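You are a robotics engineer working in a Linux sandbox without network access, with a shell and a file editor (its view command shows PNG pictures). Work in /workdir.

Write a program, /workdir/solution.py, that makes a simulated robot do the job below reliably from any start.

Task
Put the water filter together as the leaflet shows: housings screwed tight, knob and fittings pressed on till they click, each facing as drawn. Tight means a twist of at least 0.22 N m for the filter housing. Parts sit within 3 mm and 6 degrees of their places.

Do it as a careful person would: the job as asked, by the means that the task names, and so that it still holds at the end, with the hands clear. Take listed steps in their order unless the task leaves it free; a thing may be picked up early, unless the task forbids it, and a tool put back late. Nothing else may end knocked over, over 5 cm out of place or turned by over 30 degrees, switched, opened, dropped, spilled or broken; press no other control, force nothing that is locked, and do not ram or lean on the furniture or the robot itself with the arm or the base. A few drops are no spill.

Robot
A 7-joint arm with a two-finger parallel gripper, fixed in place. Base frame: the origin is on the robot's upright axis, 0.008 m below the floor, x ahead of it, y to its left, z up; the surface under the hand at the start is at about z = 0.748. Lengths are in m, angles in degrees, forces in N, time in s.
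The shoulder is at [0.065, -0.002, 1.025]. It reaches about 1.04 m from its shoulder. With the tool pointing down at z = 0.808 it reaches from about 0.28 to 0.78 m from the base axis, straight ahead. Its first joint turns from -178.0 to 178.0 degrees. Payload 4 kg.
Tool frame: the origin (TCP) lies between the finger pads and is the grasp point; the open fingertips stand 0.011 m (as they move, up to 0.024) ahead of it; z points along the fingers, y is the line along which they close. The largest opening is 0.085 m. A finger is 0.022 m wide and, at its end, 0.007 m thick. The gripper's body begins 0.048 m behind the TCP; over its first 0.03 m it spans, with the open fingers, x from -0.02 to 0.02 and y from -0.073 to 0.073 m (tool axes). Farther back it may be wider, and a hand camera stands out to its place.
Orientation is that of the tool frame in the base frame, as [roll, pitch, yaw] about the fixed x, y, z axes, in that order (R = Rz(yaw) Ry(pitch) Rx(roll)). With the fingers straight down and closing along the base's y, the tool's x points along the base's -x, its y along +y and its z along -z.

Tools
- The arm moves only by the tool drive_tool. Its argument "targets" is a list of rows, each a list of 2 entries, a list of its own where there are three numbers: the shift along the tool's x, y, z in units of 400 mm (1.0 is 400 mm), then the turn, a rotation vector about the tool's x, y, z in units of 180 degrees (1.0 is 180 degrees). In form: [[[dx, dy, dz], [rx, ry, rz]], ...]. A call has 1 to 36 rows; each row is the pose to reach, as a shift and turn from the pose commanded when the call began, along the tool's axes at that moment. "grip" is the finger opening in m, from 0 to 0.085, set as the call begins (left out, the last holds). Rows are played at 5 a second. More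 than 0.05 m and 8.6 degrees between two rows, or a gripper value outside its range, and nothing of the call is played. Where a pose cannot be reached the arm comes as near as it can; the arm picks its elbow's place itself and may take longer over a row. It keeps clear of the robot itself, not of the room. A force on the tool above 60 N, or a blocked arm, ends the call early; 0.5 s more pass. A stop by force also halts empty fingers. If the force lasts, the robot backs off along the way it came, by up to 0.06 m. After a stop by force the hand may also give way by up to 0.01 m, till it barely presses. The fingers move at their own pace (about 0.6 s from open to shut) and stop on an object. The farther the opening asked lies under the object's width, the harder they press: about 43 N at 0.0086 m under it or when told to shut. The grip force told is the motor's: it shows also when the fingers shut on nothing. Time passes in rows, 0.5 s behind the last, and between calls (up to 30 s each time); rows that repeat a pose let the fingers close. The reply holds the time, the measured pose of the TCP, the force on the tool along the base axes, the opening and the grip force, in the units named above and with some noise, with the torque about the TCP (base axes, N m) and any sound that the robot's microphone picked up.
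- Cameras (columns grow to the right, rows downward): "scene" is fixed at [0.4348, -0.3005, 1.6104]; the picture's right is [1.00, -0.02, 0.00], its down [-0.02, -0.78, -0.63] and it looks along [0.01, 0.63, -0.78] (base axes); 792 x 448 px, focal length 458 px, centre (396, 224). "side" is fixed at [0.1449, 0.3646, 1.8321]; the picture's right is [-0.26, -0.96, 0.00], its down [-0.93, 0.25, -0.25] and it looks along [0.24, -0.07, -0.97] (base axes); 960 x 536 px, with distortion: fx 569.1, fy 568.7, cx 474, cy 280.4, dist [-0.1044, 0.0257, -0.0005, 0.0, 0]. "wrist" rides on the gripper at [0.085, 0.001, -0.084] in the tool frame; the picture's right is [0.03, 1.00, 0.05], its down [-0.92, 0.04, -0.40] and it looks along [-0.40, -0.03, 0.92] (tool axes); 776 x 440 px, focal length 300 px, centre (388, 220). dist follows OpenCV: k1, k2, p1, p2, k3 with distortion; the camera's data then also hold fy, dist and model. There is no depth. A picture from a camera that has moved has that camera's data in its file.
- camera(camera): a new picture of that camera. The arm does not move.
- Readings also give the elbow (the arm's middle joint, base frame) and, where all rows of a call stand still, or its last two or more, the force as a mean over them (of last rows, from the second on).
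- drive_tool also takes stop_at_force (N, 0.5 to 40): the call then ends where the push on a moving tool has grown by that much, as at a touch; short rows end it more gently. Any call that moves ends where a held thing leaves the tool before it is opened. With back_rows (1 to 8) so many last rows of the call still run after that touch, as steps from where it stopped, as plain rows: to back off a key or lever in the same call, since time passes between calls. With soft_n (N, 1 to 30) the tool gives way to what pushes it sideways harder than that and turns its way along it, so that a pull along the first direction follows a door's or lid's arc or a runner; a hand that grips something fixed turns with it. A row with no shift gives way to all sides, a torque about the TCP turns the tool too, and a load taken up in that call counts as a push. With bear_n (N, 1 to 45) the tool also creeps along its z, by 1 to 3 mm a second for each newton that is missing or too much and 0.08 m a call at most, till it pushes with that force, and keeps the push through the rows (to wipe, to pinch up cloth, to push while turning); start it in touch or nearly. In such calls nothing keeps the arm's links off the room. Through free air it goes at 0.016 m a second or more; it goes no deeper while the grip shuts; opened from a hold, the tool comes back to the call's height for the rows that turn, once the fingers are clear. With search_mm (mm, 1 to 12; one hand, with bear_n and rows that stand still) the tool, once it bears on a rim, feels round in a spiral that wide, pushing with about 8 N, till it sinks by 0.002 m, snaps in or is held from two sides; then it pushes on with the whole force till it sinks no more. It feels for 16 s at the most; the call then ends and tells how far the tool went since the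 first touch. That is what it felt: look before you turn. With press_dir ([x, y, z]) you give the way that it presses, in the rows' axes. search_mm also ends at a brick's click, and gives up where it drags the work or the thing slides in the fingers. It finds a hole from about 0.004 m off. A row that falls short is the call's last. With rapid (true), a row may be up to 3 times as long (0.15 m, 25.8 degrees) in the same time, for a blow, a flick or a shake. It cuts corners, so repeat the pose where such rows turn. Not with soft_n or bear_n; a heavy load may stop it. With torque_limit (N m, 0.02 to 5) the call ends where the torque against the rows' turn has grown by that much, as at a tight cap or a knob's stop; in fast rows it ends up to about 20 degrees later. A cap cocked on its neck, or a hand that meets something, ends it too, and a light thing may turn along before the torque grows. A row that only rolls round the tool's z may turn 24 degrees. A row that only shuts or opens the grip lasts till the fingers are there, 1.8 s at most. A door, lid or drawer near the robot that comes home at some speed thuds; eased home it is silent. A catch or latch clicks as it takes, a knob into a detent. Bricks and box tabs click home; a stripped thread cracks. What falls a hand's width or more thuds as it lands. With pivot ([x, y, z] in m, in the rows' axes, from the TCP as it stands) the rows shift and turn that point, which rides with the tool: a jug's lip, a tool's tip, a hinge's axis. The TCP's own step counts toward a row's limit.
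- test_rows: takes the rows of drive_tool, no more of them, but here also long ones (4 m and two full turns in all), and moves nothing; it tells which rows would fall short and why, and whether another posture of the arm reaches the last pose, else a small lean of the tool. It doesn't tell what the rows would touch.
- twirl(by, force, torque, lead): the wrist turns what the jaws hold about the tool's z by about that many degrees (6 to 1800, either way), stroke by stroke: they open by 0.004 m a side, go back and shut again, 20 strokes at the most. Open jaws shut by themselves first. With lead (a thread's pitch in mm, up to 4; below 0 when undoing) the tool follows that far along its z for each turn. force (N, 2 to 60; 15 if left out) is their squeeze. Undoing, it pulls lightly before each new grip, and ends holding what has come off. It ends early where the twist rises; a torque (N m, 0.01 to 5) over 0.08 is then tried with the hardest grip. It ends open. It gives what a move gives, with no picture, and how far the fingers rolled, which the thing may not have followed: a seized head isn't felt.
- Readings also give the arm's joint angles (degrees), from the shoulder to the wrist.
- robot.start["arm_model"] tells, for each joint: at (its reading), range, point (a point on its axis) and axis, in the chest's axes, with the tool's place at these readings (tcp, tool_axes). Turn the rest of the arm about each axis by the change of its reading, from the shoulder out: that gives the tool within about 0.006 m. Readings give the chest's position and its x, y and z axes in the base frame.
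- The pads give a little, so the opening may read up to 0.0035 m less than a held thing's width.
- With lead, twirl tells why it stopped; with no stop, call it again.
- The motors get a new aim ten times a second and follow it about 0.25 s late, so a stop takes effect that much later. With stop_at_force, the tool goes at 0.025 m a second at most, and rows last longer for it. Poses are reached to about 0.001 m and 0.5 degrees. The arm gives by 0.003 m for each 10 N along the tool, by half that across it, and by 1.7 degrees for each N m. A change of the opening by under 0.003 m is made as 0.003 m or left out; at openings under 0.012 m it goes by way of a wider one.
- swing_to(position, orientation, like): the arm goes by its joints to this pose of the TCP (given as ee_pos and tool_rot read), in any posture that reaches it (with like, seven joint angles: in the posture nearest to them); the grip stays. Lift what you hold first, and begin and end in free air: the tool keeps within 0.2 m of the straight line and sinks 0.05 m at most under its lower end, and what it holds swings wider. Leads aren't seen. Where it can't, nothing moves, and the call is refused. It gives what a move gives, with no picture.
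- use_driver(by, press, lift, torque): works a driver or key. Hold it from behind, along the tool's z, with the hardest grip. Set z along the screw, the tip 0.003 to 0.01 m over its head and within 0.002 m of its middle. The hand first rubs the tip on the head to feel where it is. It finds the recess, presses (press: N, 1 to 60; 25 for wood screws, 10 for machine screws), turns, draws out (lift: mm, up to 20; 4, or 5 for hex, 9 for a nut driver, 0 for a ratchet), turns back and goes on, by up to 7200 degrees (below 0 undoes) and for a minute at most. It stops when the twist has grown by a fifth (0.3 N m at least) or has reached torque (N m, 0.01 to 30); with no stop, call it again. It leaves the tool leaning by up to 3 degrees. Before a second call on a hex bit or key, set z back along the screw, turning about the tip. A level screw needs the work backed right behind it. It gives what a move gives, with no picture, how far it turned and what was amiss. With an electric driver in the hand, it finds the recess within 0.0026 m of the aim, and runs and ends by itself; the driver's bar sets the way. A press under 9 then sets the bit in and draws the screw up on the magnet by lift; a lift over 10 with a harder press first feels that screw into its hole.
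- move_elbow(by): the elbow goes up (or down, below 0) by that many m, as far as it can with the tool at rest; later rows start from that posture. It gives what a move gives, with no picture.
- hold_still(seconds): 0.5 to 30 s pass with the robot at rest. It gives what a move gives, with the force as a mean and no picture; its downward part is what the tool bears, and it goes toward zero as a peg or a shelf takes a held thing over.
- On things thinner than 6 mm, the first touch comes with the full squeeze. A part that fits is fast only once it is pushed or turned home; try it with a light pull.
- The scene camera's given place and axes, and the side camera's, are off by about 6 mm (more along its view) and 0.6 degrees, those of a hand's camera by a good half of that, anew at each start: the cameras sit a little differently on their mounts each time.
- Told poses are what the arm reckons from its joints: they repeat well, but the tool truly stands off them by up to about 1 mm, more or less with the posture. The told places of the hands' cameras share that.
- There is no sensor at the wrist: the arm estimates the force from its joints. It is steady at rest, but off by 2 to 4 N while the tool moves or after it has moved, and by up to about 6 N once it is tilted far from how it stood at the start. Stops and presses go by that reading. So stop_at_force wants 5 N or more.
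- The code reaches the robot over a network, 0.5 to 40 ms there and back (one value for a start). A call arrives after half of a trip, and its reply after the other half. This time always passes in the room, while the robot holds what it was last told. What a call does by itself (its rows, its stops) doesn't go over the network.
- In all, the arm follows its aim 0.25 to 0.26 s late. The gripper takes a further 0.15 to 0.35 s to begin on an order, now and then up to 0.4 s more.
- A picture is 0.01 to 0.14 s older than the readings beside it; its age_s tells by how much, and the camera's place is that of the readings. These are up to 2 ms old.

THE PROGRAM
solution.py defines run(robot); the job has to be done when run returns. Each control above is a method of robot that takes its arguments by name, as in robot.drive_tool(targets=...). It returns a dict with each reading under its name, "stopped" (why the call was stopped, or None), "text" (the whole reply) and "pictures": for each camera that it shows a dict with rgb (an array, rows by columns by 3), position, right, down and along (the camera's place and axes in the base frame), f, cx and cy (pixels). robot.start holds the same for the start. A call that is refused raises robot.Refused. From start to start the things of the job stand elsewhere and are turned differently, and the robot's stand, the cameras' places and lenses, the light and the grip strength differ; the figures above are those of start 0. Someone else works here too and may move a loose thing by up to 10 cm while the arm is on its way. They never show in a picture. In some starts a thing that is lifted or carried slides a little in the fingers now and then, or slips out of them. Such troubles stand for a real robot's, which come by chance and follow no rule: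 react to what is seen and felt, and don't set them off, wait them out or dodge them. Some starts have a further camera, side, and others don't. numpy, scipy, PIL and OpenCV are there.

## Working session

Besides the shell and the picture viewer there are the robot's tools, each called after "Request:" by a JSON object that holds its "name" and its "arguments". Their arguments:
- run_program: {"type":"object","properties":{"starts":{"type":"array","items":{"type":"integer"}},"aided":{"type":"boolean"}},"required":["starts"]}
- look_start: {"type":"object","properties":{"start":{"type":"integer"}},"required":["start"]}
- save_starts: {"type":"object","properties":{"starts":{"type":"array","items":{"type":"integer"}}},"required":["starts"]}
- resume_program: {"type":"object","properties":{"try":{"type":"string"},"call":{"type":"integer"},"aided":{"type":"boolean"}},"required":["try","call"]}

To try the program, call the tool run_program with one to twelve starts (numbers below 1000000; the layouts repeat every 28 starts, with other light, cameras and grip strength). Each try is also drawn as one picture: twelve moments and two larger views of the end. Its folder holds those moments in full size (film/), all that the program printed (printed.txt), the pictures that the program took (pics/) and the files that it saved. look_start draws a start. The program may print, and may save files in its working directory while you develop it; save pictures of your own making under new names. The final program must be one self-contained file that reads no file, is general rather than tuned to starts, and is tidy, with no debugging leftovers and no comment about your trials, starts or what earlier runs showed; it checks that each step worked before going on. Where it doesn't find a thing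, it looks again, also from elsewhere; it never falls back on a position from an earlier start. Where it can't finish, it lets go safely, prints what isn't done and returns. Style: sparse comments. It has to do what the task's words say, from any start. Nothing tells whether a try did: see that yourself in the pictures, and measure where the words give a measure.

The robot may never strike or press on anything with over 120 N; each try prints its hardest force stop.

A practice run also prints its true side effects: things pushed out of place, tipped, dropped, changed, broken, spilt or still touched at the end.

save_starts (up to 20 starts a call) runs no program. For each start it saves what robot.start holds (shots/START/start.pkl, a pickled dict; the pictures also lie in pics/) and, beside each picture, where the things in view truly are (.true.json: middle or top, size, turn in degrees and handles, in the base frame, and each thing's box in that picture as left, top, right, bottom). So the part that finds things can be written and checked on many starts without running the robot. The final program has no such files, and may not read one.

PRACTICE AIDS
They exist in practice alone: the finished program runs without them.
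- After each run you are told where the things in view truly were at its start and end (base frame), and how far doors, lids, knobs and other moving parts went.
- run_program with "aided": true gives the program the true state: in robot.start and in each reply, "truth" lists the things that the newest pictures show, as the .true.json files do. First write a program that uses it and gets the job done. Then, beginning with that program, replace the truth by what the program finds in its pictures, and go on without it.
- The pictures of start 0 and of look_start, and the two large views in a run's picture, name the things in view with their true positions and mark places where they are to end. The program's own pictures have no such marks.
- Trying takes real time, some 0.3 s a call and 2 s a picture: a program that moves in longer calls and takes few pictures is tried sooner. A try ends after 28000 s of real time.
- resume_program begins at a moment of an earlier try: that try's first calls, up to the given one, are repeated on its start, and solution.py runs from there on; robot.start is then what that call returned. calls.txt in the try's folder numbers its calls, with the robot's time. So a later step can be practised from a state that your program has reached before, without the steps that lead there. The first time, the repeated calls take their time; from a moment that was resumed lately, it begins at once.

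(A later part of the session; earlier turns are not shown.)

```bash
cd /workdir && cat src/n_steps.py
```

```text
FREE_HEIGHT = 0.24
STROKE = 140
PITCH = 0.0028
TIGHT = 0.42    # N m, with room for the error of the reading


class Job:
    def __init__(self, robot):
        self.robot = robot
        self.cell = Cell(robot)
        self.arm, self.kin = self.cell.arm, self.cell.arm.kin
        self.planner = Planner(self.cell)
        self.todo = list(STEPS)
        self.held = None        # in the tool's frame
        self.taken_from = None
        self.last_seen = None
        self.spin = 0.0

    def goal(self, step, z):
        """The TCP's pose that has the held part's foot at height z over its seat."""
        return self.planner.seat_pose(step, self.held, z, self.spin)

    def high_goal(self, step, z):
        return self.kin.within_reach(*self.goal(step, z), self.cell.base.world(step.at + UP * z))

    @property
    def carried(self):
        return self.held.carried_to(self.arm.p, self.arm.R)

    @property
    def foot_height(self):
        return self.cell.base.local(self.carried.p)[2]

    def next_step(self):
        """The leaflet leaves the order of the last fittings free, so one that is hemmed in can wait."""
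        if self.todo[0].kind not in (ELBOW, GAUGE, SPOUT):
            return self.todo[0]
        return min(self.todo, key=lambda step: max(self.planner.direct(step).cost, 1.5))

    def must(self, went_through, trouble):
        self.check_hold()
        if not went_through:
            say(self.arm, trouble)
            raise Mishap(trouble)

    def check_hold(self):
        if self.held and ("left the tool" in self.arm.reply["text"] or self.arm.width < 0.5 * self.held.width):
            self.last_seen = self.held.carried_to(*self.arm.last_hold).p
            say(self.arm, 'lost')
            self.let_go()
            raise Mishap("it slipped from the fingers")

    def rise(self, z, pivot=None):
        p, R = self.arm.aim_p, self.arm.aim_R
        lift = UP * max(0.0, z - p[2])
        return lift[2] < 0.002 or self.arm.line(*self.kin.within_reach(p + lift, R, (p if pivot is None else pivot) + lift))

    def sight(self, part, grasp, z, move, **options):
        """Brings the hand over a part, at height z, and finds the part anew from there."""
        p, R = grasp_pose(part, *grasp)
        above = np.r_[p[:2] - R[:2, 2] * (0.35 * (z - p[2]) + 0.02 * part.lying), z]
        self.must(move(*self.kin.within_reach(above, R, above), grip=part.opening, **options), "the way to it was blocked")
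        return self.find_again(part)

    def find_again(self, part):
        view = self.cell.look()
        if part.lying and self.cell.in_sight(part, view) < 0.3:
            log('   look', view.tag, 'hidden')
            return part, view
        seen, quality = fit_part(part, [view], self.cell.blocking(part))
        log('   look', view.tag, rel(seen, part), round(quality, 2))
        if quality < (0.3 if part.lying else 0.45):
            self.cell.phantoms.append(part)
            raise Mishap("it isn't where it was")
        if quality > 0.43:
            self.last_seen = seen.middle
        return seen, view

    def fetch(self, plan):
        cell, arm = self.cell, self.arm
        cell.loose.remove(plan.found)
        if self.last_seen is None and not plan.part.lying:
            self.last_seen = plan.part.middle
        grasp = (*plan.hand, *cell.ground(plan.part))
        self.planner.tried.append(grasp_pose(plan.part, *grasp))
        part, view = self.sight(plan.part, grasp, cell.table + FREE_HEIGHT, arm.travel)
        self.must(not cell.forget_moved([view], part.grip_point, 0.15), "a part beside it has moved")
        part, view = self.sight(part, grasp, part.skin[:, 2].max() + 0.04, arm.line, stop_at_force=14)
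        if part.kind is GAUGE and not part.lying and not dial_in_front(part, [view]):
            cell.loose.append(part.spun(180))
            raise Mishap("it faces the other way")
        if part.kind is KNOB and not part.lying and bore_on_top(part, view):
            cell.loose.append(part.end_for_end())
            raise Mishap("it is upside down")
        self.must(self.close_on(part, *grasp_pose(part, *grasp)), "the grip missed it")
        self.planner.tried.pop()
        self.held, self.taken_from = as_gripped(part, arm.p, arm.R), part
        keep('held', self.held); keep('part', part)
        way_out = part.R[:, 2] if part.R[2, 2] > 0.99 else UP
        self.must(arm.line(arm.aim_p + way_out * 0.022, step=0.006), "it didn't come up")

    def reach_down(self, p, R):
        arm = self.arm
        if not arm.line(p + UP * 0.025, R, stop_at_force=10):
            return False
        if arm.line(p, stop_at_force=8):
            return True
        say(arm, '   touch %.1f' % (1000 * (arm.p[2] - p[2])))
        short = arm.p[2] - p[2]
        arm.line(arm.p + UP * (0.0005 if short < 0.0025 else 0.004))
        return short < 0.0025

    def close_on(self, part, p, R):
        """Goes down to the grasp and shuts the fingers; says whether they hold the part."""
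        arm = self.arm
        arm.settle()
        if part.kind is RING and hand_bottom(p, R, part.opening) < self.cell.ground(part)[0] + 0.0006:
            p = p - UP * 0.001      # a ring this low is only caught with the fingertips on the floor
        if not any(self.reach_down(p + R[:, 1] * aside, R) for aside in ((0, 0.003, -0.003) if part.lying else [0])):
            return False
        arm.grip(0)
        say(arm, '   grip')
        caught = max(part.width - 0.0035, 0.6 * part.width) < arm.width < part.width + 0.0035
        if not caught:
            arm.grip(part.opening)
        return caught

    def nudge(self, found, grasp_cost):
        """Pushes a fallen part clear with the shut fingers, if that is called for; says whether it did."""
        cell, arm = self.cell, self.arm
        push = self.planner.nudging(found, grasp_cost)
        if not push:
            return False
        p, R, stroke = push
        cell.loose.remove(found)
        self.planner.tried.clear()
        self.planner.nudges.append((found.middle, unit(stroke)))
        above = np.r_[p[:2], cell.table + FREE_HEIGHT]
        self.must(arm.travel(*self.kin.within_reach(above, R, above), grip=0.085), "the way to it was blocked")
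        self.find_again(found)
        self.must(arm.line(p + UP * 0.03, R, grip=0, stop_at_force=10), "the fingers met something")
        if not arm.line(p, step=0.004, stop_at_force=6):
            arm.line(arm.p + UP * 0.001)
        say(arm, '   nudge from %.1f' % (1000 * (arm.p[2] - p[2])))
        if not arm.line(arm.aim_p + stroke, step=0.004, stop_at_force=6):
            say(arm, '   nudge stopped')
            arm.line(arm.aim_p - 0.1 * stroke)
        self.rise(arm.p[2] + 0.06)
        return True

    def lift_clear(self, least=0.0):
        """Lifts the held part over everything on the table; gives that height."""
        top = max(self.cell.cloud(with_base=True)[:, 2].max() + 0.02, least)
        self.must(self.rise(self.arm.p[2] + top - self.carried.skin[:, 2].min(), self.carried.p), "it was held back")
        return top

    def set_down(self, there):
        arm = self.arm
        p, R = tool_pose(self.held, there.p, there.R)
        lift = UP * (self.lift_clear() - there.skin[:, 2].min())
        self.must(arm.travel(*self.kin.within_reach(p + lift, R, there.p + lift)), "the way was blocked")
        if arm.line(p + UP * 0.025, R, stop_at_force=10):
            arm.line(p - UP * 0.002, R, step=0.003, stop_at_force=6)
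        say(arm, '   set down %.1f' % (1000 * (arm.p[2] - p[2])))
        self.last_seen = there.middle
        self.let_go()

    def carry(self, step):
        cell, arm = self.cell, self.arm
        z = cell.base.local(UP * self.lift_clear(cell.base.world(UP * (step.mouth + 20))[2]))[2]
        for _ in range(3):
            spin = self.planner.seating(step, self.held)[1]
            self.must(spin is not None, "there is no room for the hand")
            self.spin = spin
            p, R = self.high_goal(step, z)
            self.must(self.rise(p[2] - 0.01) and arm.travel(p, R), "the way to the base was blocked")
            if self.align(step, wide=True) < 12:
                break
        p, R = self.high_goal(step, z)
        move = arm.line if angle_between(arm.R, R) < 30 else arm.travel
        self.must(move(p, R), "the way to the base was blocked")

    def align(self, step, wide=False, in_doubt=False):
        """Finds the part in the fingers and the base in one picture; gives how far the aim has changed, in mm."""
        cell = self.cell
        before = cell.base.local(self.carried.p)
        view = cell.look()
        held, quality = fit_held(self.held, view, cell.blocking(self.carried, 0.04), cell.white, in_doubt)
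        if quality > 0.3:
            self.held = held
        spread = (0.004, 0.004, 1.5) if wide else (5e-4, 5e-4, 0.01)
        if not cell.track_base([view], step.at, spread, [self.carried.hull], wide) and wide:
            self.rise(cell.table + 0.33, self.carried.p)
            views = (cell.look_at(cell.base.p, turn, 0, 0.33) for turn in (-100, 0, 100))
            self.must(any(view and cell.track_base([view], step.at, spread, [self.carried.hull], True) for view in views),
                      "the base is out of sight")
        self.arm.settle()
        return np.linalg.norm(cell.base.local(self.held.carried_to(*view.hand[:2]).p) - before)

    def lower(self, step, offset):
        """Goes down till the part is in or touches; says whether it is in."""
        p, R = self.goal(step, min(self.foot_height + 2.5, step.mouth + 3))
        self.must(self.arm.line(p + offset, R), "it has jammed")
        p, R = self.goal(step, step.release - 1)
        self.arm.line(p + offset, R, step=0.004, stop_at_force=step.touch)
        say(self.arm, '   down %s %.1f' % ((offset[:2] * 1000).round(1), self.foot_height))
        self.check_hold()
        return self.foot_height < step.release + (24 if step.finish == "slide" else 4)

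    def feel_rim(self, step):
        """Sets the part on the rim of its seat, which tells whether it has slid along the fingers."""
        arm = self.arm
        p, R = self.goal(step, self.foot_height + step.mouth - step.seat + 2)
        beside = p + R[:, 1] * [0.0035, 0.0035, 0]
        self.must(arm.line(p, R, step=0.006) and arm.line(beside), "it has jammed")
        arm.line(beside - UP * 0.03, step=0.004, stop_at_force=step.touch)
        slid = self.foot_height - step.mouth + 1
        log('   rim', round(slid, 1))
        if slid > 2.5:
            self.held = self.held.at(self.held.world(-UP * slid), self.held.R)

    def seat(self, step):
        arm = self.arm
        for radius, count in ((0, 1), (0.0007, 6), (0.0014, 10), (0.0022, 14)):
            for _ in range(3 if self.foot_height > step.mouth - 4 else 0):
                self.must(arm.line(*self.goal(step, step.mouth + 7), step=0.015, dwell=1), "it met something on its way down")
                if self.align(step, in_doubt=radius > 0.001) < 1.2:
                    break
            if any(self.lower(step, heading(360 * k / count) * radius) for k in range(count)):
                return
        if step.kind not in (RING, *CARTRIDGES):
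            self.feel_rim(step)
        raise Mishap("it doesn't go on")

    def slide_down(self, step):
        """A cartridge can hang on its tube by its upper cap. It slides home once nothing pushes it sideways."""
        arm, cell, held = self.arm, self.cell, self.held
        hanging, p, R = self.carried, arm.p, arm.aim_R
        home = hanging.at(cell.base.world(step.at + UP * step.seat), hanging.R)
        self.let_go()
        for attempt in range(8 if hanging.p[2] > home.p[2] + 0.008 else 0):
            view = cell.look()
            down, up = (fit_part(part, [view], cell.blocking(part) + [cell.base], (2, 1.5))[1] for part in (home, hanging))
            log('   slide', view.tag, round(down, 2), round(up, 2))
            if down > up:
                return
            self.must(arm.line(p, R, stop_at_force=8), "the fingers met something")
            arm.grip(0)
            aside = p + heading(135 * attempt) * 0.0005
            arm.line(aside + UP * 0.004)
            arm.line(aside - UP * 0.02, step=0.004, stop_at_force=step.touch + 2 * attempt)
            self.held = held
            self.let_go()

    def square_up(self):
        """Looks at a fitting as it stands free in its port, and turns it till it faces as drawn."""
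        arm, cell, held = self.arm, self.cell, self.held
        for _ in range(3):
            part, p, R = self.carried, arm.p, arm.aim_R
            self.let_go()
            seen, quality = fit_part(part.at(part.p, cell.base.R), [cell.look()], cell.blocking(part) + [cell.base])
            self.must(arm.line(p, R, stop_at_force=10), "the fingers met something")
            arm.grip(0)
            self.held = held
            error = wrap(bearing(cell.base.R[:, 0]) - bearing(seen.R[:, 0]))
            log('   square', round(error, 1), round(quality, 2))
            if abs(error) < 1.5 or quality < 0.4:
                return
            arm.line(part.p + rot_z(error) @ (p - part.p), rot_z(error) @ R)

    def push(self, force, travel):
        """Pushes down by steps, up to that force or travel; says whether something clicked."""
        arm = self.arm
        clicks, lowest = arm.clicks, arm.p[2] - travel
        while arm.clicks == clicks and arm.force[2] < force and arm.p[2] > lowest:
            if not arm.line(arm.aim_p - UP * 0.0025, step=0.002):
                break
        say(arm, '   push %.1f' % (1000 * (lowest + travel - arm.p[2])))
        arm.line(np.r_[arm.aim_p[:2], arm.p[2]], step=0.005)
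        return arm.clicks > clicks

    def press_on(self, step, spot, R, run_up):
        """Pushes on a spot of a part with the lowest edge of the shut fingers."""
        arm = self.arm
        edge = R @ [-0.0105 * np.sign(R[2, 0]) * (abs(R[2, 0]) > 0.07), 0, fingertip_reach(0)]
        near = spot - edge + UP * 0.008
        opening = arm.width
        if not (arm.travel(near - R[:, 2] * run_up, R) and arm.line(near, step=0.02)):
            return
        arm.grip(0)
        arm.settle()
        arm.line(near - UP * 0.014, R, step=0.003, stop_at_force=6)
        say(arm, '   on top')
        self.push(50, 0.016 if step.kind is SPOUT else 0.006)
        arm.line(near)
        arm.grip(opening)
        arm.line(near - R[:, 2] * run_up)

    def press_home(self, step, clicks):
        """Pushes it in by the grip, and from above if the grip slips first."""
        base = self.cell.base
        if step.kind is ELBOW:
            self.square_up()
        if self.arm.clicks == clicks:
            self.push(46, 0.004)
        part = self.carried
        self.let_go()
        if self.arm.clicks == clicks:
            if step.kind is SPOUT:
                self.rise(self.cell.table + FREE_HEIGHT)
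                self.press_on(step, base.world(step.at + UP * (step.release + 53)), base.R @ tool_down(0, 36), 0.16)
            else:
                top = base.world(step.at + UP * (step.release + part.local(part.skin)[:, 2].max()))
                self.press_on(step, top, self.arm.aim_R, 0.04)
        if self.arm.clicks == clicks:
            self.last_seen = part.p
            raise Mishap("it didn't click")

    def screw_tight(self, step):
        """Turns the housing in strokes with a grip that slips before the base would turn."""
        arm = self.arm
        width, self.held = arm.width, None
        p = np.r_[self.cell.base.world(step.at)[:2], arm.p[2]]
        outwards = self.kin.azimuth(p)
        turned = 0.0
        arm.grip(width + 0.012)
        for _ in range(30):
            if not arm.line(p, tool_down(outwards + STROKE / 2), dwell=1):
                break
            arm.grip(width - 0.002)
            say(arm, '   stroke')
            sink = UP * (0.001 + PITCH * STROKE / 360)
            free = arm.line(p - sink, tool_down(outwards - STROKE / 2), torque_limit=0.3)
            stroke = STROKE / 2 - arm.wrist_turn(arm.p, arm.R)
            turned, p = turned + stroke, p - UP * PITCH * stroke / 360
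            say(arm, '     %d T %.2f' % (turned, arm.twist))
            arm.grip(width + 0.012)
            if turned > (1200 if free else 600) and self.stands_twist(p, outwards, width):
                self.rise(arm.p[2] + 0.05)
                return
        raise Failure("a housing doesn't come tight")

    def stands_twist(self, p, outwards, width):
        """Tries the housing in small steps with the hardest grip, reading the twist at rest."""
        arm = self.arm
        arm.line(p, tool_down(outwards + 20))
        arm.line(p, tool_down(outwards + 10), dwell=2)
        idle = arm.twist
        arm.grip(0)
        for _ in range(12):
            arm.line(p, rot_z(-1) @ arm.aim_R, dwell=2)
            twist = arm.twist - idle
            log('    twist %.2f' % twist)
            if twist > TIGHT:
                break
        arm.grip(width + 0.012)
        return twist > TIGHT

    def let_go(self):
        part, self.held = self.held, None
        self.arm.grip(part.width + 0.009)
        if part.lying and part.kind is SPOUT:
            self.arm.line(self.arm.aim_p - self.arm.aim_R[:, 2] * 0.06, step=0.015)     # out from under its neck
        self.rise(self.arm.p[2] + 0.05)

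    def seat_ring(self, seated):
        """A ring that has caught on its socket is levelled on the rim, then pushed down beside it."""
        arm, cell = self.arm, self.cell
        for attempt in range(5):
            arm.grip(0.085)
            view = cell.look()
            arm.line(arm.aim_p, rot_z(-np.copysign(60, arm.q[6])) @ arm.aim_R)
            redness, ring = ring_on_socket(seated, Finder([view, cell.look()], cell.white, seated.scale), cell.base)
            log('   ring', view.tag, rel(ring, seated)); tru(cell, seated)
            self.must(redness > 0.6, "it missed its socket")
            if ring is seated:
                return
            outwards = self.kin.azimuth(seated.p)
            R = tool_down(outwards + wrap(bearing(ring.R[:, 2]) + 90 + (0, 0, 35, -35, 90)[attempt] - outwards, 180))
            p = seated.p + UP * fingertip_reach(0.045)
            arm.travel(p + UP * 0.05, R, grip=0.039 * seated.scale)
            arm.settle()
            arm.line(p + UP * 0.028, R)
            for opening, height in ((0.039 * seated.scale, 0.013), (0.0457 * seated.scale + 0.002, 0.005)):
                arm.line(arm.aim_p + UP * 0.002)
                arm.grip(opening)
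                arm.line(p + UP * height, R, step=0.004, stop_at_force=14)
                say(arm, '   ring push %.1f' % (1000 * (arm.p[2] - p[2])))
            arm.line(p + UP * 0.06)
        raise Mishap("it is caught on its socket")

    def sits(self, step, placed, views):
        cell = self.cell
        cell.track_base(views, step.at, (0.002, 0.002, 1.0), [cell.on_base(placed).hull], len(views) > 1)
        part = cell.on_base(placed)
        seen, quality = fit_edges(lambda x: part.at(part.p + x[:3], rotvec(x[3:]) @ part.R),
                                  [5e-4, 5e-4, 0.003, 0.01, 0.01, 1e-6 if part.kind.is_round else 0.06],
                                  views, others=cell.blocking(part) + [cell.base])
        log('   check', views[0].tag, rel(seen, part), round(quality, 2)); tru(cell, part)
        if part.kind in CARTRIDGES:
            quality = min(quality, fit_part(Part(TUBE, part.p, part.R, part.scale), views, [part], (2, 1.5))[1])
            log('   tube', round(quality, 2))
        return quality > 0.42 and np.linalg.norm(seen.p - part.p) < 0.003 and angle_between(seen.R, part.R) < 6

    def inspect(self, step):
        """Checks that the part sits in its place, from several sides if one picture leaves doubt."""
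        cell = self.cell
        placed = Part(step.kind, (step.at + UP * step.seat) * cell.base.scale / 1000, np.eye(3), cell.base.scale)
        self.last_seen = cell.base.world(step.at)
        if step.kind is RING:
            self.seat_ring(cell.on_base(placed))
        elif not self.sits(step, placed, [cell.look()]):
            self.stand_back()
            if not self.sits(step, placed, cell.scan(self.last_seen + UP * 0.04).views):
                self.must(step.finish in ("screw", "click"), "it isn't in its place")
                print(f"The {step.kind.name} is fast, but the pictures don't show it true in its place.")
        cell.fitted.append(placed)
        self.last_seen = None

    def stand_back(self):
        self.rise(self.cell.table + 0.27)
        self.arm.grip(0.085)

    def lookouts(self, sides):
        return [rot_z(side) @ self.cell.base.p * [1.15, 1.15, 1] + UP * 0.03 for side in sides]

    def search(self, kind, everywhere):
        """Looks for the parts that aren't where they were: near there first, then all over the table."""
        cell, table = self.cell, self.lookouts((-38, 0, 38))
        if self.last_seen is not None and len(cell.loose) < len(self.todo):
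            self.stand_back()
            cell.survey([np.r_[self.last_seen[:2], cell.table + 0.02]] + table * everywhere, self.todo,
                        0.28 if everywhere else 0.18, strays=True)
        for twist in (-45, 0, -20):
            if any(part.kind is kind for part in cell.loose):
                return
            self.stand_back()
            cell.survey(table, self.todo, 0.28, twist, strays=True)
            if twist == 0:
                cell.phantoms.clear()
        if not any(part.kind is kind for part in cell.loose):
            raise Failure(f"the {kind.name} wasn't found")

    def attempt(self, step, number):
        """Says whether the part is in its place, and not just better placed for the next grasp."""
        if self.held and self.held.lying:
            self.set_down(self.taken_from)
        if not self.held:
            self.search(step.kind, everywhere=number % 4 == 3)
            for ring in self.planner.candidates(step) if step.kind is RING else []:
                if np.linalg.norm((self.cell.base.local(ring.p) - step.at)[:2]) < 4:
                    self.cell.loose.remove(ring)
                    self.cell.look_at(ring.p, 0, 0, 0.12)
                    return True
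            self.rise(self.cell.table + FREE_HEIGHT)
            plan = self.planner.choose(step)
            if any(self.nudge(found, plan.cost) for found in ([plan.found] if plan.found else self.planner.candidates(step))):
                return False
            if not plan.found:
                self.cell.phantoms += self.planner.candidates(step)
                self.cell.loose = [part for part in self.cell.loose if part.kind is not step.kind]
                raise Mishap("it can't be gripped where it is")
            self.fetch(plan)
            if isinstance(plan.target, Part):
                self.set_down(plan.target)
                return False
        step = step.for_grip(self.held)
        self.carry(step)
        clicks = self.arm.clicks
        self.seat(step)
        if step.finish == "stand":
            self.cell.loose.append(self.planner.stood_up(step, self.spin))
            self.last_seen = self.carried.p
            self.let_go()
            return False
        if step.finish == "click":
            self.press_home(step, clicks)
        elif step.finish == "slide":
            self.slide_down(step)
        elif step.finish == "screw":
            self.screw_tight(step)
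        else:
            self.let_go()
        return True

    def assemble(self, step):
        for number in range(20):
            try:
                if self.attempt(step, number):
                    return self.inspect(step)
            except Mishap as trouble:
                log('  MISHAP', trouble, _C[0])
                print(f"{step.kind.name}: {trouble}")
        raise Failure(f"the {step.kind.name} couldn't be put on")

    def begin(self):
        cell = self.cell
        cell.find_base()
        self.stand_back()
        for sides, twist in (((-30, 30), 0), ((36, -36), -45)):
            if len(cell.loose) < len(self.todo):
                cell.survey(self.lookouts(sides), self.todo, twist=twist)

    def run(self):
        try:
            self.begin()
            while self.todo:
                step = self.next_step()
                log(step.kind.name, self.arm.reply['t'], 'call', calls(self))
                self.assemble(step)
                self.todo.remove(step)
            print("The water filter is put together.")
        except Failure as trouble:
            print(f"Stopped: {trouble}. Not done: {', '.join(step.kind.name for step in self.todo)}.")
            if self.held:
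                with suppress(Mishap):
                    self.set_down(self.taken_from)
        self.rise(self.cell.table + 0.3)


def run(robot):
    Job(robot).run()
```

```bash
cd /workdir && cat src/d_parts.py
```

```text
PLATE_HALF = np.array([132, 64])
BOARD_TOP = 14.5
BOARD_HALF = np.array([162, 125])


def chain(points, radius):
    return [rod(a, b, radius) for a, b in zip(points, points[1:])]


def circle(radius, z, count):
    return [heading(a) * radius + UP * z for a in np.linspace(0, 360, count + 1)]


def pinches(width, *heights):
    return tuple((z, width) for z in heights)


def hands(yaws, rolls):
    return tuple((yaw, roll) for roll in rolls for yaw in yaws)


@dataclass
class Grip:
    width: float = 0.0
    point: tuple = (0, 0, 0)
    depth: float = 0.0              # from that point to the fingertips
    axis: tuple = (0, 0, 1)         # along which the part touches the pads
    hands: tuple = ((0, 0),)        # the hand's (yaw, roll) on it, the best first
    slope: float = -5.5             # what a lean of the hand adds to the depth, times its sine
    room: float = 10.0              # how much wider the fingers open
    play: float = 0.45              # how far the part may roll between the pads, in radians


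@dataclass(eq=False)
class Kind:
    """A sort of part, in mm from the middle of its foot, facing as it does on the base."""
    name: str
    shape: list
    colour: str
    swatch: list                    # points that show its colour
    grip: Grip
    is_round: bool = True
    rest: float = 0.0               # height of its foot over the board
    rolls: tuple = (0,)             # how it can be turned about its axis when on its side
    fallen_grips: tuple = ()
    pinches: tuple = ()             # (height, width) where it can be taken just to move it
    fallen_shape: tuple = ()        # what shows only when it lies
    collar: float = 0.0             # radius of the holder without which it doesn't stand


def cartridge(colour):
    return Kind(f"{colour} cartridge", [rod(0, 102.5, 17.1, "sab", 7.8, end_radius=17.3)], colour,
                circle(13.5, 102, 6) + [UP * z for z in (10, 25, 40, 55, 70)], Grip(34.6, (0, 0, 90), 13),
                pinches=pinches(34.6, 52, 30, 74, 8, 96))


NECK = [(0, -y, z) for y, z in ((0, 54), (0, 112), (0.9, 121), (4.5, 129.3), (11.2, 135.8), (19.4, 139.9),
                                (28.5, 141.2), (38, 141), (48, 138.6), (54.6, 131.2), (56.3, 121), (56.2, 104))]
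RING_HANDS = tuple((yaw, side * roll) for roll in (10, 0, 16, 22) for yaw, side in ((0, -1), (180, 1)))
RING = Kind("sealing ring", chain(circle(25.25, 2.4, 24), 2.25), "red", circle(25.2, 2.4, 12),
            Grip(4.7, (0, 25.2, 2.4), 3.6, (1, 0, 0), RING_HANDS, slope=0), rest=7.3, rolls=())
TUBE = Kind("core tube", [rod(0, 113, 7.35, "sabh", 4.9)], "grey", [UP * z for z in range(8, 108, 11)],
            Grip(14.6, (0, 0, 100), 16), pinches=pinches(14.6, 56, 32, 80, 8, 104))
CARTRIDGES = [cartridge(colour) for colour in ("white", "black", "orange")]
HOUSING = Kind("filter housing", [rod(0, 14.6, 27.15, "sabh", 23.35)], "blue", circle(25.5, 11, 12),
               Grip(53.5, (0, 0, 103), 13), pinches=pinches(53.5, 56, 32, 80, 8, 102),
               fallen_shape=(rod(14.6, 105, 26.75, "s", 26.75),))
HOUSING_HULL = rod(0, 117, 27.5, "")
CORE = Kind("valve core", [rod(1.2, 14.6, 6.4, "sa"), rod(14.6, 26.4, 9.4, "sb"), rod(26.4, 38.2, 3.7, "sb")], "brass",
            circle(6, 24, 6), Grip(19.4, (0, 0, 23), 5), rest=1.0, collar=12,
            pinches=pinches(19.4, 20.5, 15, 26, 10) + pinches(12.8, 2))
KNOB = Kind("knob", [rod(0, 16, 12.83, "sab"), rod(16, 18.5, 12.83, "b", end_radius=11.15)], "blue", circle(8, 10, 6),
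            Grip(25.6, (0, 0, 11), 7), pinches=pinches(25.6, 8, 2, 15))
ELBOW = Kind("hose elbow",
             [rod(1, 15, 4.55, "sa"), rod(15, 42.4, 9.2, "sa"), rod(42.4, 44.7, 9.2, "b", end_radius=6.55),
              rod((-8, 0, 34.3), (-26.6, 0, 34.3), 5.3), rod((-26.6, 0, 34.3), (-34.4, 0, 34.3), 5.7, "sb", end_radius=4.2)],
             "black", [(0, 0, 22), (4, 0, 36), (0, 4, 36), (0, -4, 36)] + [(-x, 0, 34) for x in (12, 18, 24, 30)],
             Grip(18.5, (0, 0, 34), 13, hands=hands((180, 0), (0, 5, -5, 10, -10))), is_round=False, rest=1.5, collar=9.5,
             rolls=(0, -45, -90, -135, 180), pinches=pinches(18.5, 16) + pinches(9.1, 2),
             fallen_grips=(Grip(43.6, (-12.6, 0, 34.3), 14, hands=hands((-90, 90, -83, 83, -97, 97), [0])),
                           Grip(18.5, (0, 0, 34), 13, hands=hands((180, 0), [0]))))
GAUGE = Kind("pressure gauge",
             [rod(0, 15, 3.35, "sa"), rod(15, 29, 7.8, "sa"), rod((0, -8, 46.5), (0, 8, 46.5), 19.4, "sab"),
              rod((0, -8, 46.5), (0, -9.5, 46.5), 16.8, "b")],
             "grey", [(x, y, z) for x, z in ((-14, 47), (14, 47), (0, 61), (0, 36)) for y in (-4, 4)],
             Grip(39.0, (0, 0, 46.5), 11, (0, 1, 0), hands([-90], (0, 6, -6, 12, -12))), is_round=False, rest=1.0, collar=8.5,
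             rolls=(0, 35, -35, 90), pinches=pinches(15.6, 15.5) + pinches(6.7, 2),
             fallen_grips=(Grip(39.0, (0, 0, 46.5), 14, (0, 1, 0), hands((-90, 90), [0])),
                           Grip(17.5, (0, 0, 46.5), 14, hands=hands((0, 180), [0]))))
SPOUT = Kind("spout",
             [rod(0, 14.5, 5.2, ""), rod(14.5, 50.3, 9.6, "sab"), rod(50.3, 54, 9.6, "", end_radius=5)] + chain(NECK, 3.8),
             "chrome", circle(6, 53, 3) + NECK[2:10],
             Grip(8.2, (0, 0, 122), 14, hands=hands((90, -90), (0, 3, -3)), play=0.05), is_round=False, rest=2.0, collar=10,
             rolls=(90, -90), pinches=pinches(19.2, 42, 30, 18, 52), fallen_shape=(rod(0, 14.5, 5.2, "sa"),),
             fallen_grips=(Grip(19.2, (0, 0, 38), 14, hands=hands((0, 180, 6, 174, -6, 186), [0])),))
RAILS = Kind("rails", [edge for y in (-13.5, 9.5) for z in (0, -RING.rest) for edge in
                       chain([(-32, y, z), (32, y, z), (32, y + 4, z), (-32, y + 4, z), (-32, y, z)], 0)],
             "", [(0, 0, 0)], Grip())
EDGE = Kind("board's edge", chain([(0, -100, 0), (0, 100, 0)], 0), "", [(0, y, 0) for y in (-100, 0, 100)], Grip())
RIM_POINTS = [(*(BOARD_HALF - inset) * at, -0.5) for inset in (0, 4, 8, 12) for t in np.linspace(-1, 1, 60)
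              for at in ((t, -1), (t, 1), (-1, t), (1, t))]
RAIL_POINTS = [(x, y, z) for x in range(-34, 35, 4) for y in (-13.5, -9.5, 9.5, 13.5) for z in (-0.5, -4)]
BASE = Kind("filter base", PORT_SHAPES + [(*socket[:5], "sh") for socket in SOCKET_SHAPES], "blue",
            [at + point for at in PORTS for point in circle(7, 37, 4)], Grip())
COLOURLESS = ("grey", "black", "white", "chrome")
SEARCH_ORDER = [HOUSING, RING, *CARTRIDGES[::-1], KNOB, CORE, TUBE, SPOUT, ELBOW, GAUGE]


class Part(Body):
    def __init__(self, kind, p, R, scale, grip=None):
        self.kind, self.lying = kind, bool(R[2, 2] < 0.5)
        super().__init__([*kind.shape, *kind.fallen_shape] if self.lying else kind.shape, p, R, scale)
        self.by_tint = kind is RING or (kind is CORE and self.lying)
        self.grip = grip or kind.grip
        self.width = self.grip.width * scale / 1000
        self.opening = self.width + self.grip.room / 1000
        self.radius = self.width / 2 + self.grip.point[1] * scale / 1000

    @property
    def grip_point(self):
        return self.world(self.grip.point)

    @property
    def hull(self):
        return Body([HOUSING_HULL], self.p, self.R, self.scale) if self.kind is HOUSING else self

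    @property
    def skin(self):
        return surface_points(self.hull)

    @property
    def middle(self):
        return (self.skin.min(0) + self.skin.max(0)) / 2

    def overlaps(self, other):
        return np.linalg.norm(self.middle - other.middle) < 0.015 or other.hull.contains(self.skin, 1).mean() > 0.25

    def with_grip(self, grip):
        return Part(self.kind, self.p, self.R, self.scale, grip)

    def end_for_end(self):
        flipped = self.turned(rotvec(heading(bearing(self.R[:, 2]) + 90) * np.pi), self.middle)
        return flipped.with_grip(self.grip)

    def ways_to_take(self):
        """As (cost, part). A fallen tube or cartridge goes by either end, a standing elbow also along its barb."""
        if self.lying and self.kind in (TUBE, *CARTRIDGES):
            return [(0, self), (0, self.end_for_end())]
        if self.lying and self.kind.fallen_grips:
            return [(0, self.with_grip(grip)) for grip in self.kind.fallen_grips]
        return [(0, self)] + [(4, self.with_grip(ELBOW.fallen_grips[0]))] * (self.kind is ELBOW)

    def ways_to_shift(self):
        """Only to be moved, a fallen part can be taken from above at several places along its axis."""
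        if not self.lying:
            return self.ways_to_take()
        above = bearing(self.R[2])
        yaws = [above + side + off for off in ([0] if self.kind.is_round else (0, 20, -20)) for side in (0, 180)]
        return [(0.4 * rank, self.with_grip(Grip(width, (0, 0, z), 9, hands=hands(yaws, [0]), slope=0, room=7)))
                for rank, (z, width) in enumerate(self.kind.pinches)]

    def laid_flat(self):
        """The smallest turn that brings it to rest on a level top."""
        if not self.lying:
            return rotvec(np.cross(self.R[:, 2], UP))
        level = rot_z(bearing(self.R[:, 2]) + 90) @ rotvec([np.pi / 2, 0, 0]) @ rot_z(self.kind.rolls[0])
        return max((level @ rot_z(roll) @ self.R.T for roll in range(0, 360, 2 if self.kind.is_round else 180)), key=np.trace)


def ramp(value, zero, one):
    return np.clip((value - zero) / (one - zero), 0, 1)


def edge_field(view, by_tint=False):
    """Edge strength (0 to 1) times the cosine and sine of twice the edge normal's angle."""
    logs = 3 * np.log(view.tint) if by_tint else np.log(cv2.GaussianBlur(view.rgb, (0, 0), 0.7) + 20)
    gx, gy = (cv2.Sobel(logs, -1, *order) / 8 for order in ((1, 0), (0, 1)))
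    field = np.dstack([(gx * gx - gy * gy).sum(2), 2 * (gx * gy).sum(2)])
    return field / ((gx * gx + gy * gy).sum(2, keepdims=True) + 0.13 ** 2)


class Finder:
    """Looks for parts in a set of views, first by colour and then by outline."""

    def __init__(self, views, white, scale):
        self.views, self.white, self.scale = views, white, scale

    @lru_cache(3)
    def fields(self, by_tint, coarse):
        return [cv2.GaussianBlur(edge_field(view, by_tint), (0, 0), 1.5 if coarse else 0.1) for view in self.views]

    @lru_cache(2)
    def maps(self, kind):
        return [self.colour_map(n, kind.colour) for n in range(len(self.views))]

    @lru_cache(1)
    def contrasts(self, kind):
        """The colour maps, dimmed where a patch is too broad to be that part."""
        square = np.ones([int(max(kind.grip.width, 15)) + 8] * 2, np.uint8)
        return [np.maximum(image - 0.7 * cv2.morphologyEx(cv2.blur(image, (7, 7)), cv2.MORPH_OPEN, square), 0)
                for image in self.maps(kind)]

    def colour_map(self, number, colour):
        rgb = (cv2.GaussianBlur(self.views[number].rgb, (0, 0), 1.0) + 8) / self.white
        red, yellow = np.log(rgb[..., 0] / rgb[..., 1]), np.log(rgb[..., 1] / rgb[..., 2])
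        bright = rgb.mean(2) / np.median(rgb[::8, ::8].mean(2))
        grey = ramp(np.abs(red + yellow), 0.3, 0.14) * ramp(np.abs(red - yellow), 0.4, 0.2)
        likeness = {
            "red": lambda: ramp(red - 0.3 * yellow, 0.27, 0.45),
            "orange": lambda: ramp(red + 0.6 * yellow, 0.42, 0.65),
            "brass": lambda: ramp(yellow, 0.45, 0.8),
            "blue": lambda: ramp(red + yellow, 0.0, -0.4),
            "grey": lambda: grey,
            "black": lambda: grey * ramp(bright, 1.25, 0.85) * ramp(bright / cv2.blur(bright, (121, 121)), 1.25, 0.7),
            "white": lambda: ramp(np.abs(red + yellow), 0.42, 0.25) * ramp(bright, 0.6, 1.3),
            "chrome": lambda: ramp(red + yellow, -0.1, 0.05) * ramp(
                cv2.GaussianBlur(np.linalg.norm(self.fields(False, False)[number], axis=2), (0, 0), 2.5), 0.1, 0.55),
        }[colour]()
        return cv2.GaussianBlur(likeness.astype(np.float32), (0, 0), 1.0)

    def colour_score(self, maps, part, shifts):
        points = part.world(part.kind.swatch) + shifts[:, None]
        total, weight = 0.0, 0.3
        for view, image in zip(self.views, maps):
            pixels = view.project(points)
            clear = sample(view.clear, pixels)
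            total, weight = total + (sample(image, pixels) * clear).mean(1), weight + clear.mean(1)
        return total / weight

    def edge_merit(self, part, coarse=True):
        """The part's outline points, and a function that tells how well moved sets of them lie on edges."""
        outlines = []
        for view, field in zip(self.views, self.fields(part.by_tint and part.lying, coarse)):
            if sample(view.clear, view.project(part.world(part.kind.swatch))).any():
                points, tangents = part.outline(view, spacing=4 if coarse else 2.5)
                nx, ny = project_edges(view, part, points, tangents)[1].T
                outlines.append((points, np.c_[nx * nx - ny * ny, 2 * nx * ny], view, field))

        def merit(moved):
            total, weight = np.zeros(len(moved)), 0.3
            for points, directions, view, field in outlines:
                pixels, moved = view.project(moved[:, :len(points)]), moved[:, len(points):]
                clear = sample(view.clear, pixels)
                total, weight = total + ((sample(field, pixels) * directions).sum(2) * clear).mean(1), weight + clear.mean(1)
            return total / weight

        return np.vstack([*map(first, outlines), np.zeros((0, 3))]), merit

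    def edge_score(self, part, shifts, coarse=False):
        middle = shifts.mean(0)
        points, merit = self.edge_merit(part.at(part.p + middle, part.R), coarse)
        return merit(part.world(points) + shifts[:, None])

    def clutter(self, points):
        seen = [(sample(view.clear, view.project(points)), sample(field, view.project(points)))
                for view, field in zip(self.views, self.fields(False, False))]
        return np.median([(clear @ np.linalg.norm(edges, axis=1) + 1) / (clear.sum() + 1) for clear, edges in seen])

    def refine(self, part, others):
        if part.kind is RING:
            part, _ = fit_ring(part, self, np.diag([0.012, 0.012, 0.015, 0.5, 0.5, 0])[:5], others)
        else:
            part, _ = fit_part(part, self.views, others, (6, 3, 1.5) if part.lying else (3, 2, 1.5))
        return self.settle(part, np.zeros((1, 3)))

    def spots(self, parts, centre, radius, taken, count):
        """Where the colour of one of these parts stands out most: (shift, the parts in order of likeness)."""
        kind = parts[0].kind
        maps = self.contrasts(kind) if parts[0].lying else [image - 0.6 * cv2.blur(image, (41, 41)) for image in self.maps(kind)]
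        cells = grid(radius, 0.004) + centre * [1, 1, 0]
        side = round(len(cells) ** 0.5)
        free = np.linalg.norm((cells - centre)[:, :2], axis=1) < radius
        for at, keep_off in taken:
            free &= np.linalg.norm((cells - at)[:, :2], axis=1) > keep_off
        scores = np.zeros((len(parts), len(cells)))
        for row, part in zip(scores, parts):
            row[free] = self.colour_score(maps, part, cells[free])
        best = scores.max(0)
        peaks = np.flatnonzero((best == ndimage.maximum_filter(best.reshape(side, side), 5).ravel()) & (best > 0.12))
        peaks = peaks[np.argsort(-best[peaks])][:count]
        return [(cells[peak], [parts[n] for n in np.argsort(-scores[:, peak])]) for peak in peaks]

    def settle(self, part, shifts, coarse=False):
        maps = self.contrasts(part.kind) if part.lying else self.maps(part.kind)
        scores = self.edge_score(part, shifts, coarse) * np.sqrt(self.colour_score(maps, part, shifts))
        return scores.max(), part.at(part.p + shifts[scores.argmax()], part.R)

    def find(self, kind, poses, centre, radius, taken=(), tries=10):
        """Standing candidates, best first. poses lists the (rotation, foot height) it may have."""
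        spots = self.spots([Part(kind, UP * z, R, self.scale) for R, z in poses], centre, radius, taken, tries)
        found = [max((self.settle(part, grid(0.0075, 0.0015) + at) for part in parts[:10]), key=first) for at, parts in spots]
        return distinct(found, lambda a, b: np.linalg.norm((a.p - b.p)[:2]) < max(0.018, 1.6 * a.radius))

    def find_fallen(self, kind, floors, centre, radius, taken):
        """The same for a part on its side, which may also be rolled over or propped up."""
        def laid(R, z):
            part = Part(kind, np.zeros(3), R, self.scale)
            return part.at(np.r_[-part.world(kind.swatch).mean(0)[:2], z - part.skin[:, 2].min()], R)

        def alike(a, b):
            return np.linalg.norm(a.p - b.p) < 0.015 and angle_between(a.R, b.R) < 25

        turns = [rot_z(yaw) @ rotvec([np.pi / 2, 0, 0]) @ rot_z(roll) for roll in kind.rolls
                 for yaw in range(0, 360, 15 if len(kind.rolls) > 2 else 6)]
        spots = self.spots([laid(R, z) for R in turns for z in floors], centre, radius, taken, 12)
        shifts = np.vstack([grid(0.009, 0.003) + UP * z for z in (-0.006, 0, 0.006)])
        rough = [(max(self.settle(part, shifts + at, True)[0] for part in parts[:8]), at, parts) for at, parts in spots]
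        found = [self.settle(part, shifts + at, True) for _, at, parts in sorted(rough, key=first)[-3:] for part in parts[:150]]
        freedoms = np.diag([0.004, 0.004, 0.007, 0.3, 0.3, 0.15])
        return [best_motion(part, *self.edge_merit(part), freedoms) for part in distinct(found, alike)[:8]]


def distinct(hits, alike):
    """The parts of these (score, part), best first, without those that are like a better one."""
    kept = []
    for _, part in sorted(hits, key=first, reverse=True):
        if not any(alike(part, other) for other in kept):
            kept.append(part)
    return kept


def grid(radius, step):
    line = np.arange(-round(radius / step), round(radius / step) + 1) * step
    return np.array([[x, y, 0] for x in line for y in line])


def standing_poses(kind, z):
    sag = rotvec([np.radians(3.5 if kind is SPOUT else 0), 0, 0])
    yaws = [0] if kind.is_round else range(0, 180 if kind is GAUGE else 360, 10 if kind is SPOUT else 15)
    return [(rot_z(yaw) @ sag, z) for yaw in yaws]


def plate_colour(views, base):
    points = base.world([[x, y, PLATE_TOP] for x in (-120, -75, 0, 75, 120) for y in (-20, -10)])
    colour = np.median(np.vstack([sample(view.rgb, view.project(points)) for view in views]), 0) + 8
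    return colour / colour.mean()


def dial_in_front(gauge, views):
    """The gauge's outline is alike from both sides; only the dial is brighter than its case."""
    votes = 0.0
    for view in views:
        facing = unit(gauge.grip_point - view.eye) @ gauge.R[:, 1]
        face = view.project(gauge.world([(x, -9.5 * np.sign(facing), 46.5 + z) for x in (-8, 0, 8) for z in (-4, 5)]))
        eye = gauge.local(view.eye) - gauge.grip.point
        angles = np.arctan2(eye[0], eye[2]) + np.linspace(-0.9, 0.9, 9)
        case = view.project(gauge.world([(19.4 * np.sin(a), 0, 46.5 + 19.4 * np.cos(a)) for a in angles]))
        ratio = (np.median(sample(view.rgb, face)) + 8) / (np.percentile(sample(view.rgb, case), 35) + 8)
        votes += facing ** 3 * sample(view.clear, face).min() * np.log(ratio / 1.35)
        log('     dial', round(facing, 2), round(ratio, 2))
    return votes >= 0


def bore_on_top(knob, view):
    middle, face = (np.median(sample(view.rgb[..., 2], view.project(knob.world(circle(radius, 18.5, 12))))) for radius in (2, 8))
    log('     bore', round(middle / face, 2))
    return middle < 0.8 * face


def find_rails(ring, finder):
    """The pair of rails that a ring is laid out on."""
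    shifts, options = grid(0.006, 0.001), []
    for deg in range(0, 180, 2):
        rails = Part(RAILS, ring.p, rot_z(deg), ring.scale)
        scores = finder.edge_score(rails, shifts)
        options.append((scores.max(), rails.at(ring.p + shifts[scores.argmax()], rails.R)))
    return max(options, key=first)[1]


def find_board(near, finder):
    """The board whose top has its middle near that point."""
    offsets = np.arange(-0.07, 0.07, 0.001)[:, None]

    def opposite_edges(deg, half):
        edges = (Part(EDGE, near + heading(deg) * side * half * finder.scale / 1000, rot_z(deg), 1.0) for side in (-1, 1))
        scores = sum(finder.edge_score(edge, offsets * heading(deg)) for edge in edges)
        return np.r_[scores.max(), offsets[scores.argmax()] * heading(deg)]

    fits = np.array([opposite_edges(deg, BOARD_HALF[0]) + opposite_edges(deg + 90, BOARD_HALF[1]) for deg in range(180)])
    deg = fits[:, 0].argmax()
    log('  board', round(fits[deg, 0], 2), deg, (fits[deg, 1:3] * 1000).round())
    return Body([], near + fits[deg, 1:], rot_z(deg), finder.scale)


def ring_on_socket(seated, finder, base):
    """The likeliest way for a ring to lie on its socket (flat on the plate, on the rim or aslant), and how red it is."""
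    def redness(ring):
        points, values = ring.world(circle(25.25, 2.2, 48)), []
        for view, image in zip(finder.views, finder.maps(RING)):
            sight = points[:, None] + unit(view.eye - points)[:, None] * np.arange(0.004, 0.03, 0.002)[:, None]
            pixels = view.project(points[~base.contains(sight, 0.5).any(1)])
            values += list(sample(image, pixels)[sample(view.clear, pixels) > 0.99])
        return sum(values) / (len(values) + 1)

    middle = seated.world(UP * 2.2)
    caught = [seated.turned(rotvec(heading(yaw) * np.radians(tilt)), middle,
                            UP * (seated.radius * np.radians(tilt) + lift / 1000))
              for tilt, lift in ((13, 0), (18, 0), (21, 0), (13, 5), (7, 3), (7, 7), (7, 11), (0, 6), (0, 9), (0, 12))
              for yaw in (range(0, 360, 15) if tilt else [0])]
    options = [(redness(seated) + 0.05, seated)] + [(redness(ring), ring) for ring in caught]
    log('     redness', round(options[0][0], 2), round(max(o[0] for o in options[1:]), 2))
    return max(options, key=first)


def fit_part(part, views, others=(), reaches=(5, 3, 1.5)):
    free = part.lying and len(views) > 1
    tilt = 0.08 if free else 0.02 if part.kind.rest or part.lying else 0.004
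    spin, swing = 1e-6 if part.kind.is_round else 0.06, 0.06 if part.lying else 1e-6
    spread = [0.003, 0.003, 0.004 if free else 0.0007, tilt, tilt, spin, swing]
    return fit_edges(lambda x: part.at(part.p + x[:3], rotvec(UP * x[6]) @ part.R @ rotvec(x[3:6])),
                     spread, views, reaches, others)


class Fingers:
    """What the fingers hide, in the tool's frame."""

    def __init__(self, width):
        self.boxes = finger_boxes(width + 0.004)

    def contains(self, points, margin):
        return np.any([((points > box[0]) & (points < box[-1])).all(-1)
                       for box in np.sort(self.boxes, axis=1)], axis=0)


def best_motion(part, points, merit, freedoms):
    """Moves the part about its grip point to where its points have most merit. A freedom is a (shift, turn) limit."""
    pivot, freedoms = part.grip_point, np.array(freedoms, float)

    def motion(x):
        twist = np.atleast_2d(x.T) @ freedoms
        return Rotation.from_rotvec(twist[:, 3:]).as_matrix(), twist[:, :3]

    def misfit(x):
        turn, shift = motion(x)
        moved = (part.world(points) - pivot) @ turn.transpose(0, 2, 1) + (pivot + shift)[:, None]
        return -merit(moved) * (1 - 0.07 * np.abs(x).sum(0))

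    best = differential_evolution(misfit, [(-1, 1)] * len(freedoms), popsize=40, maxiter=80, x0=np.zeros(len(freedoms)),
                                  seed=0, vectorized=True, updating="deferred", polish=False)
    (turn,), (shift,) = motion(best.x)
    return part.turned(turn, pivot, shift)


def fit_ring(ring, finder, freedoms, hiding=()):
    """Lays a ring along the middle of the red band, then onto the band's edges."""
    bands = []
    for view, red in zip(finder.views, finder.maps(RING)):
        size = 0.002 * view.focal[0] / np.linalg.norm(view.eye - ring.p)
        bands.append(cv2.GaussianBlur(red, (0, 0), 0.8 * size) - 0.8 * cv2.GaussianBlur(red, (0, 0), 4 * size))

    def merit(points):
        return sum(sample(band, view.project(points)).mean(1) for view, band in zip(finder.views, bands))

    rough = best_motion(ring, circle(25.2, 2.4, 48), merit, freedoms)
    return fit_edges(lambda x: rough.turned(rotvec(rough.R[:, :2] @ x[3:]), rough.p, x[:3]), [0.001] * 3 + [0.03] * 2,
                     finder.views, (2.5, 2, 1.5), hiding)


def fit_held(held, view, others, white, in_doubt):
    """Where the part sits in the fingers: it can shift and pivot between the pads and roll about its gripped axis."""
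    picture = in_hand([view])
    hiding = [Fingers(view.hand[2])] + [other.seen_from(*view.hand[:2]) for other in others]
    axis = held.R @ held.grip.axis
    freedoms = [(0.008, 0, 0, 0, 0, 0), (0, 0, 0.012, 0, 0, 0), (0, 0, 0, 0, 0.3, 0)]
    if held.kind is RING:
        freedoms += [(0, 0.003, 0, 0, 0, 0), (0, 0, 0, *axis * 0.7)]
        fit = fit_ring(held, Finder([picture], white, held.scale), freedoms, hiding)
        log('     held', rel(fit[0], held), round(fit[1], 2))
        return fit
    roll = 1e-6 if held.kind.is_round else held.grip.play
    field = cv2.GaussianBlur(edge_field(picture), (0, 0), 1.5)
    points, tangents = held.outline(picture, hiding)
    nx, ny = project_edges(picture, held, points, tangents)[1].T

    def merit(moved):
        return (sample(field, picture.project(moved)) * np.c_[nx * nx - ny * ny, 2 * nx * ny]).sum(2).mean(1)

    def polish(start):
        def build(x):
            return start.turned(rotvec(x[3:6] + axis * x[6]), start.grip_point, x[:3])
        return fit_edges(build, [1e-3, 2e-4, 3e-4, 0.004, 0.015, 0.004, min(roll, 0.075)], [picture], (3, 2, 1.5), hiding)

    near, far = polish(held), polish(best_motion(held, points, merit, freedoms + [(0, 0, 0, *axis * roll)]))
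    log('     held', rel(near[0], held), round(near[1], 2), rel(far[0], held), round(far[1], 2))
    towards_palm = (held.grip_point - far[0].grip_point)[2]
    margin = (0.07 if in_doubt else 0.13) + 0.2 * ramp(towards_palm, 0.002, 0.005)
    return far if far[1] > max(near[1] + margin, 0.45) else near
```

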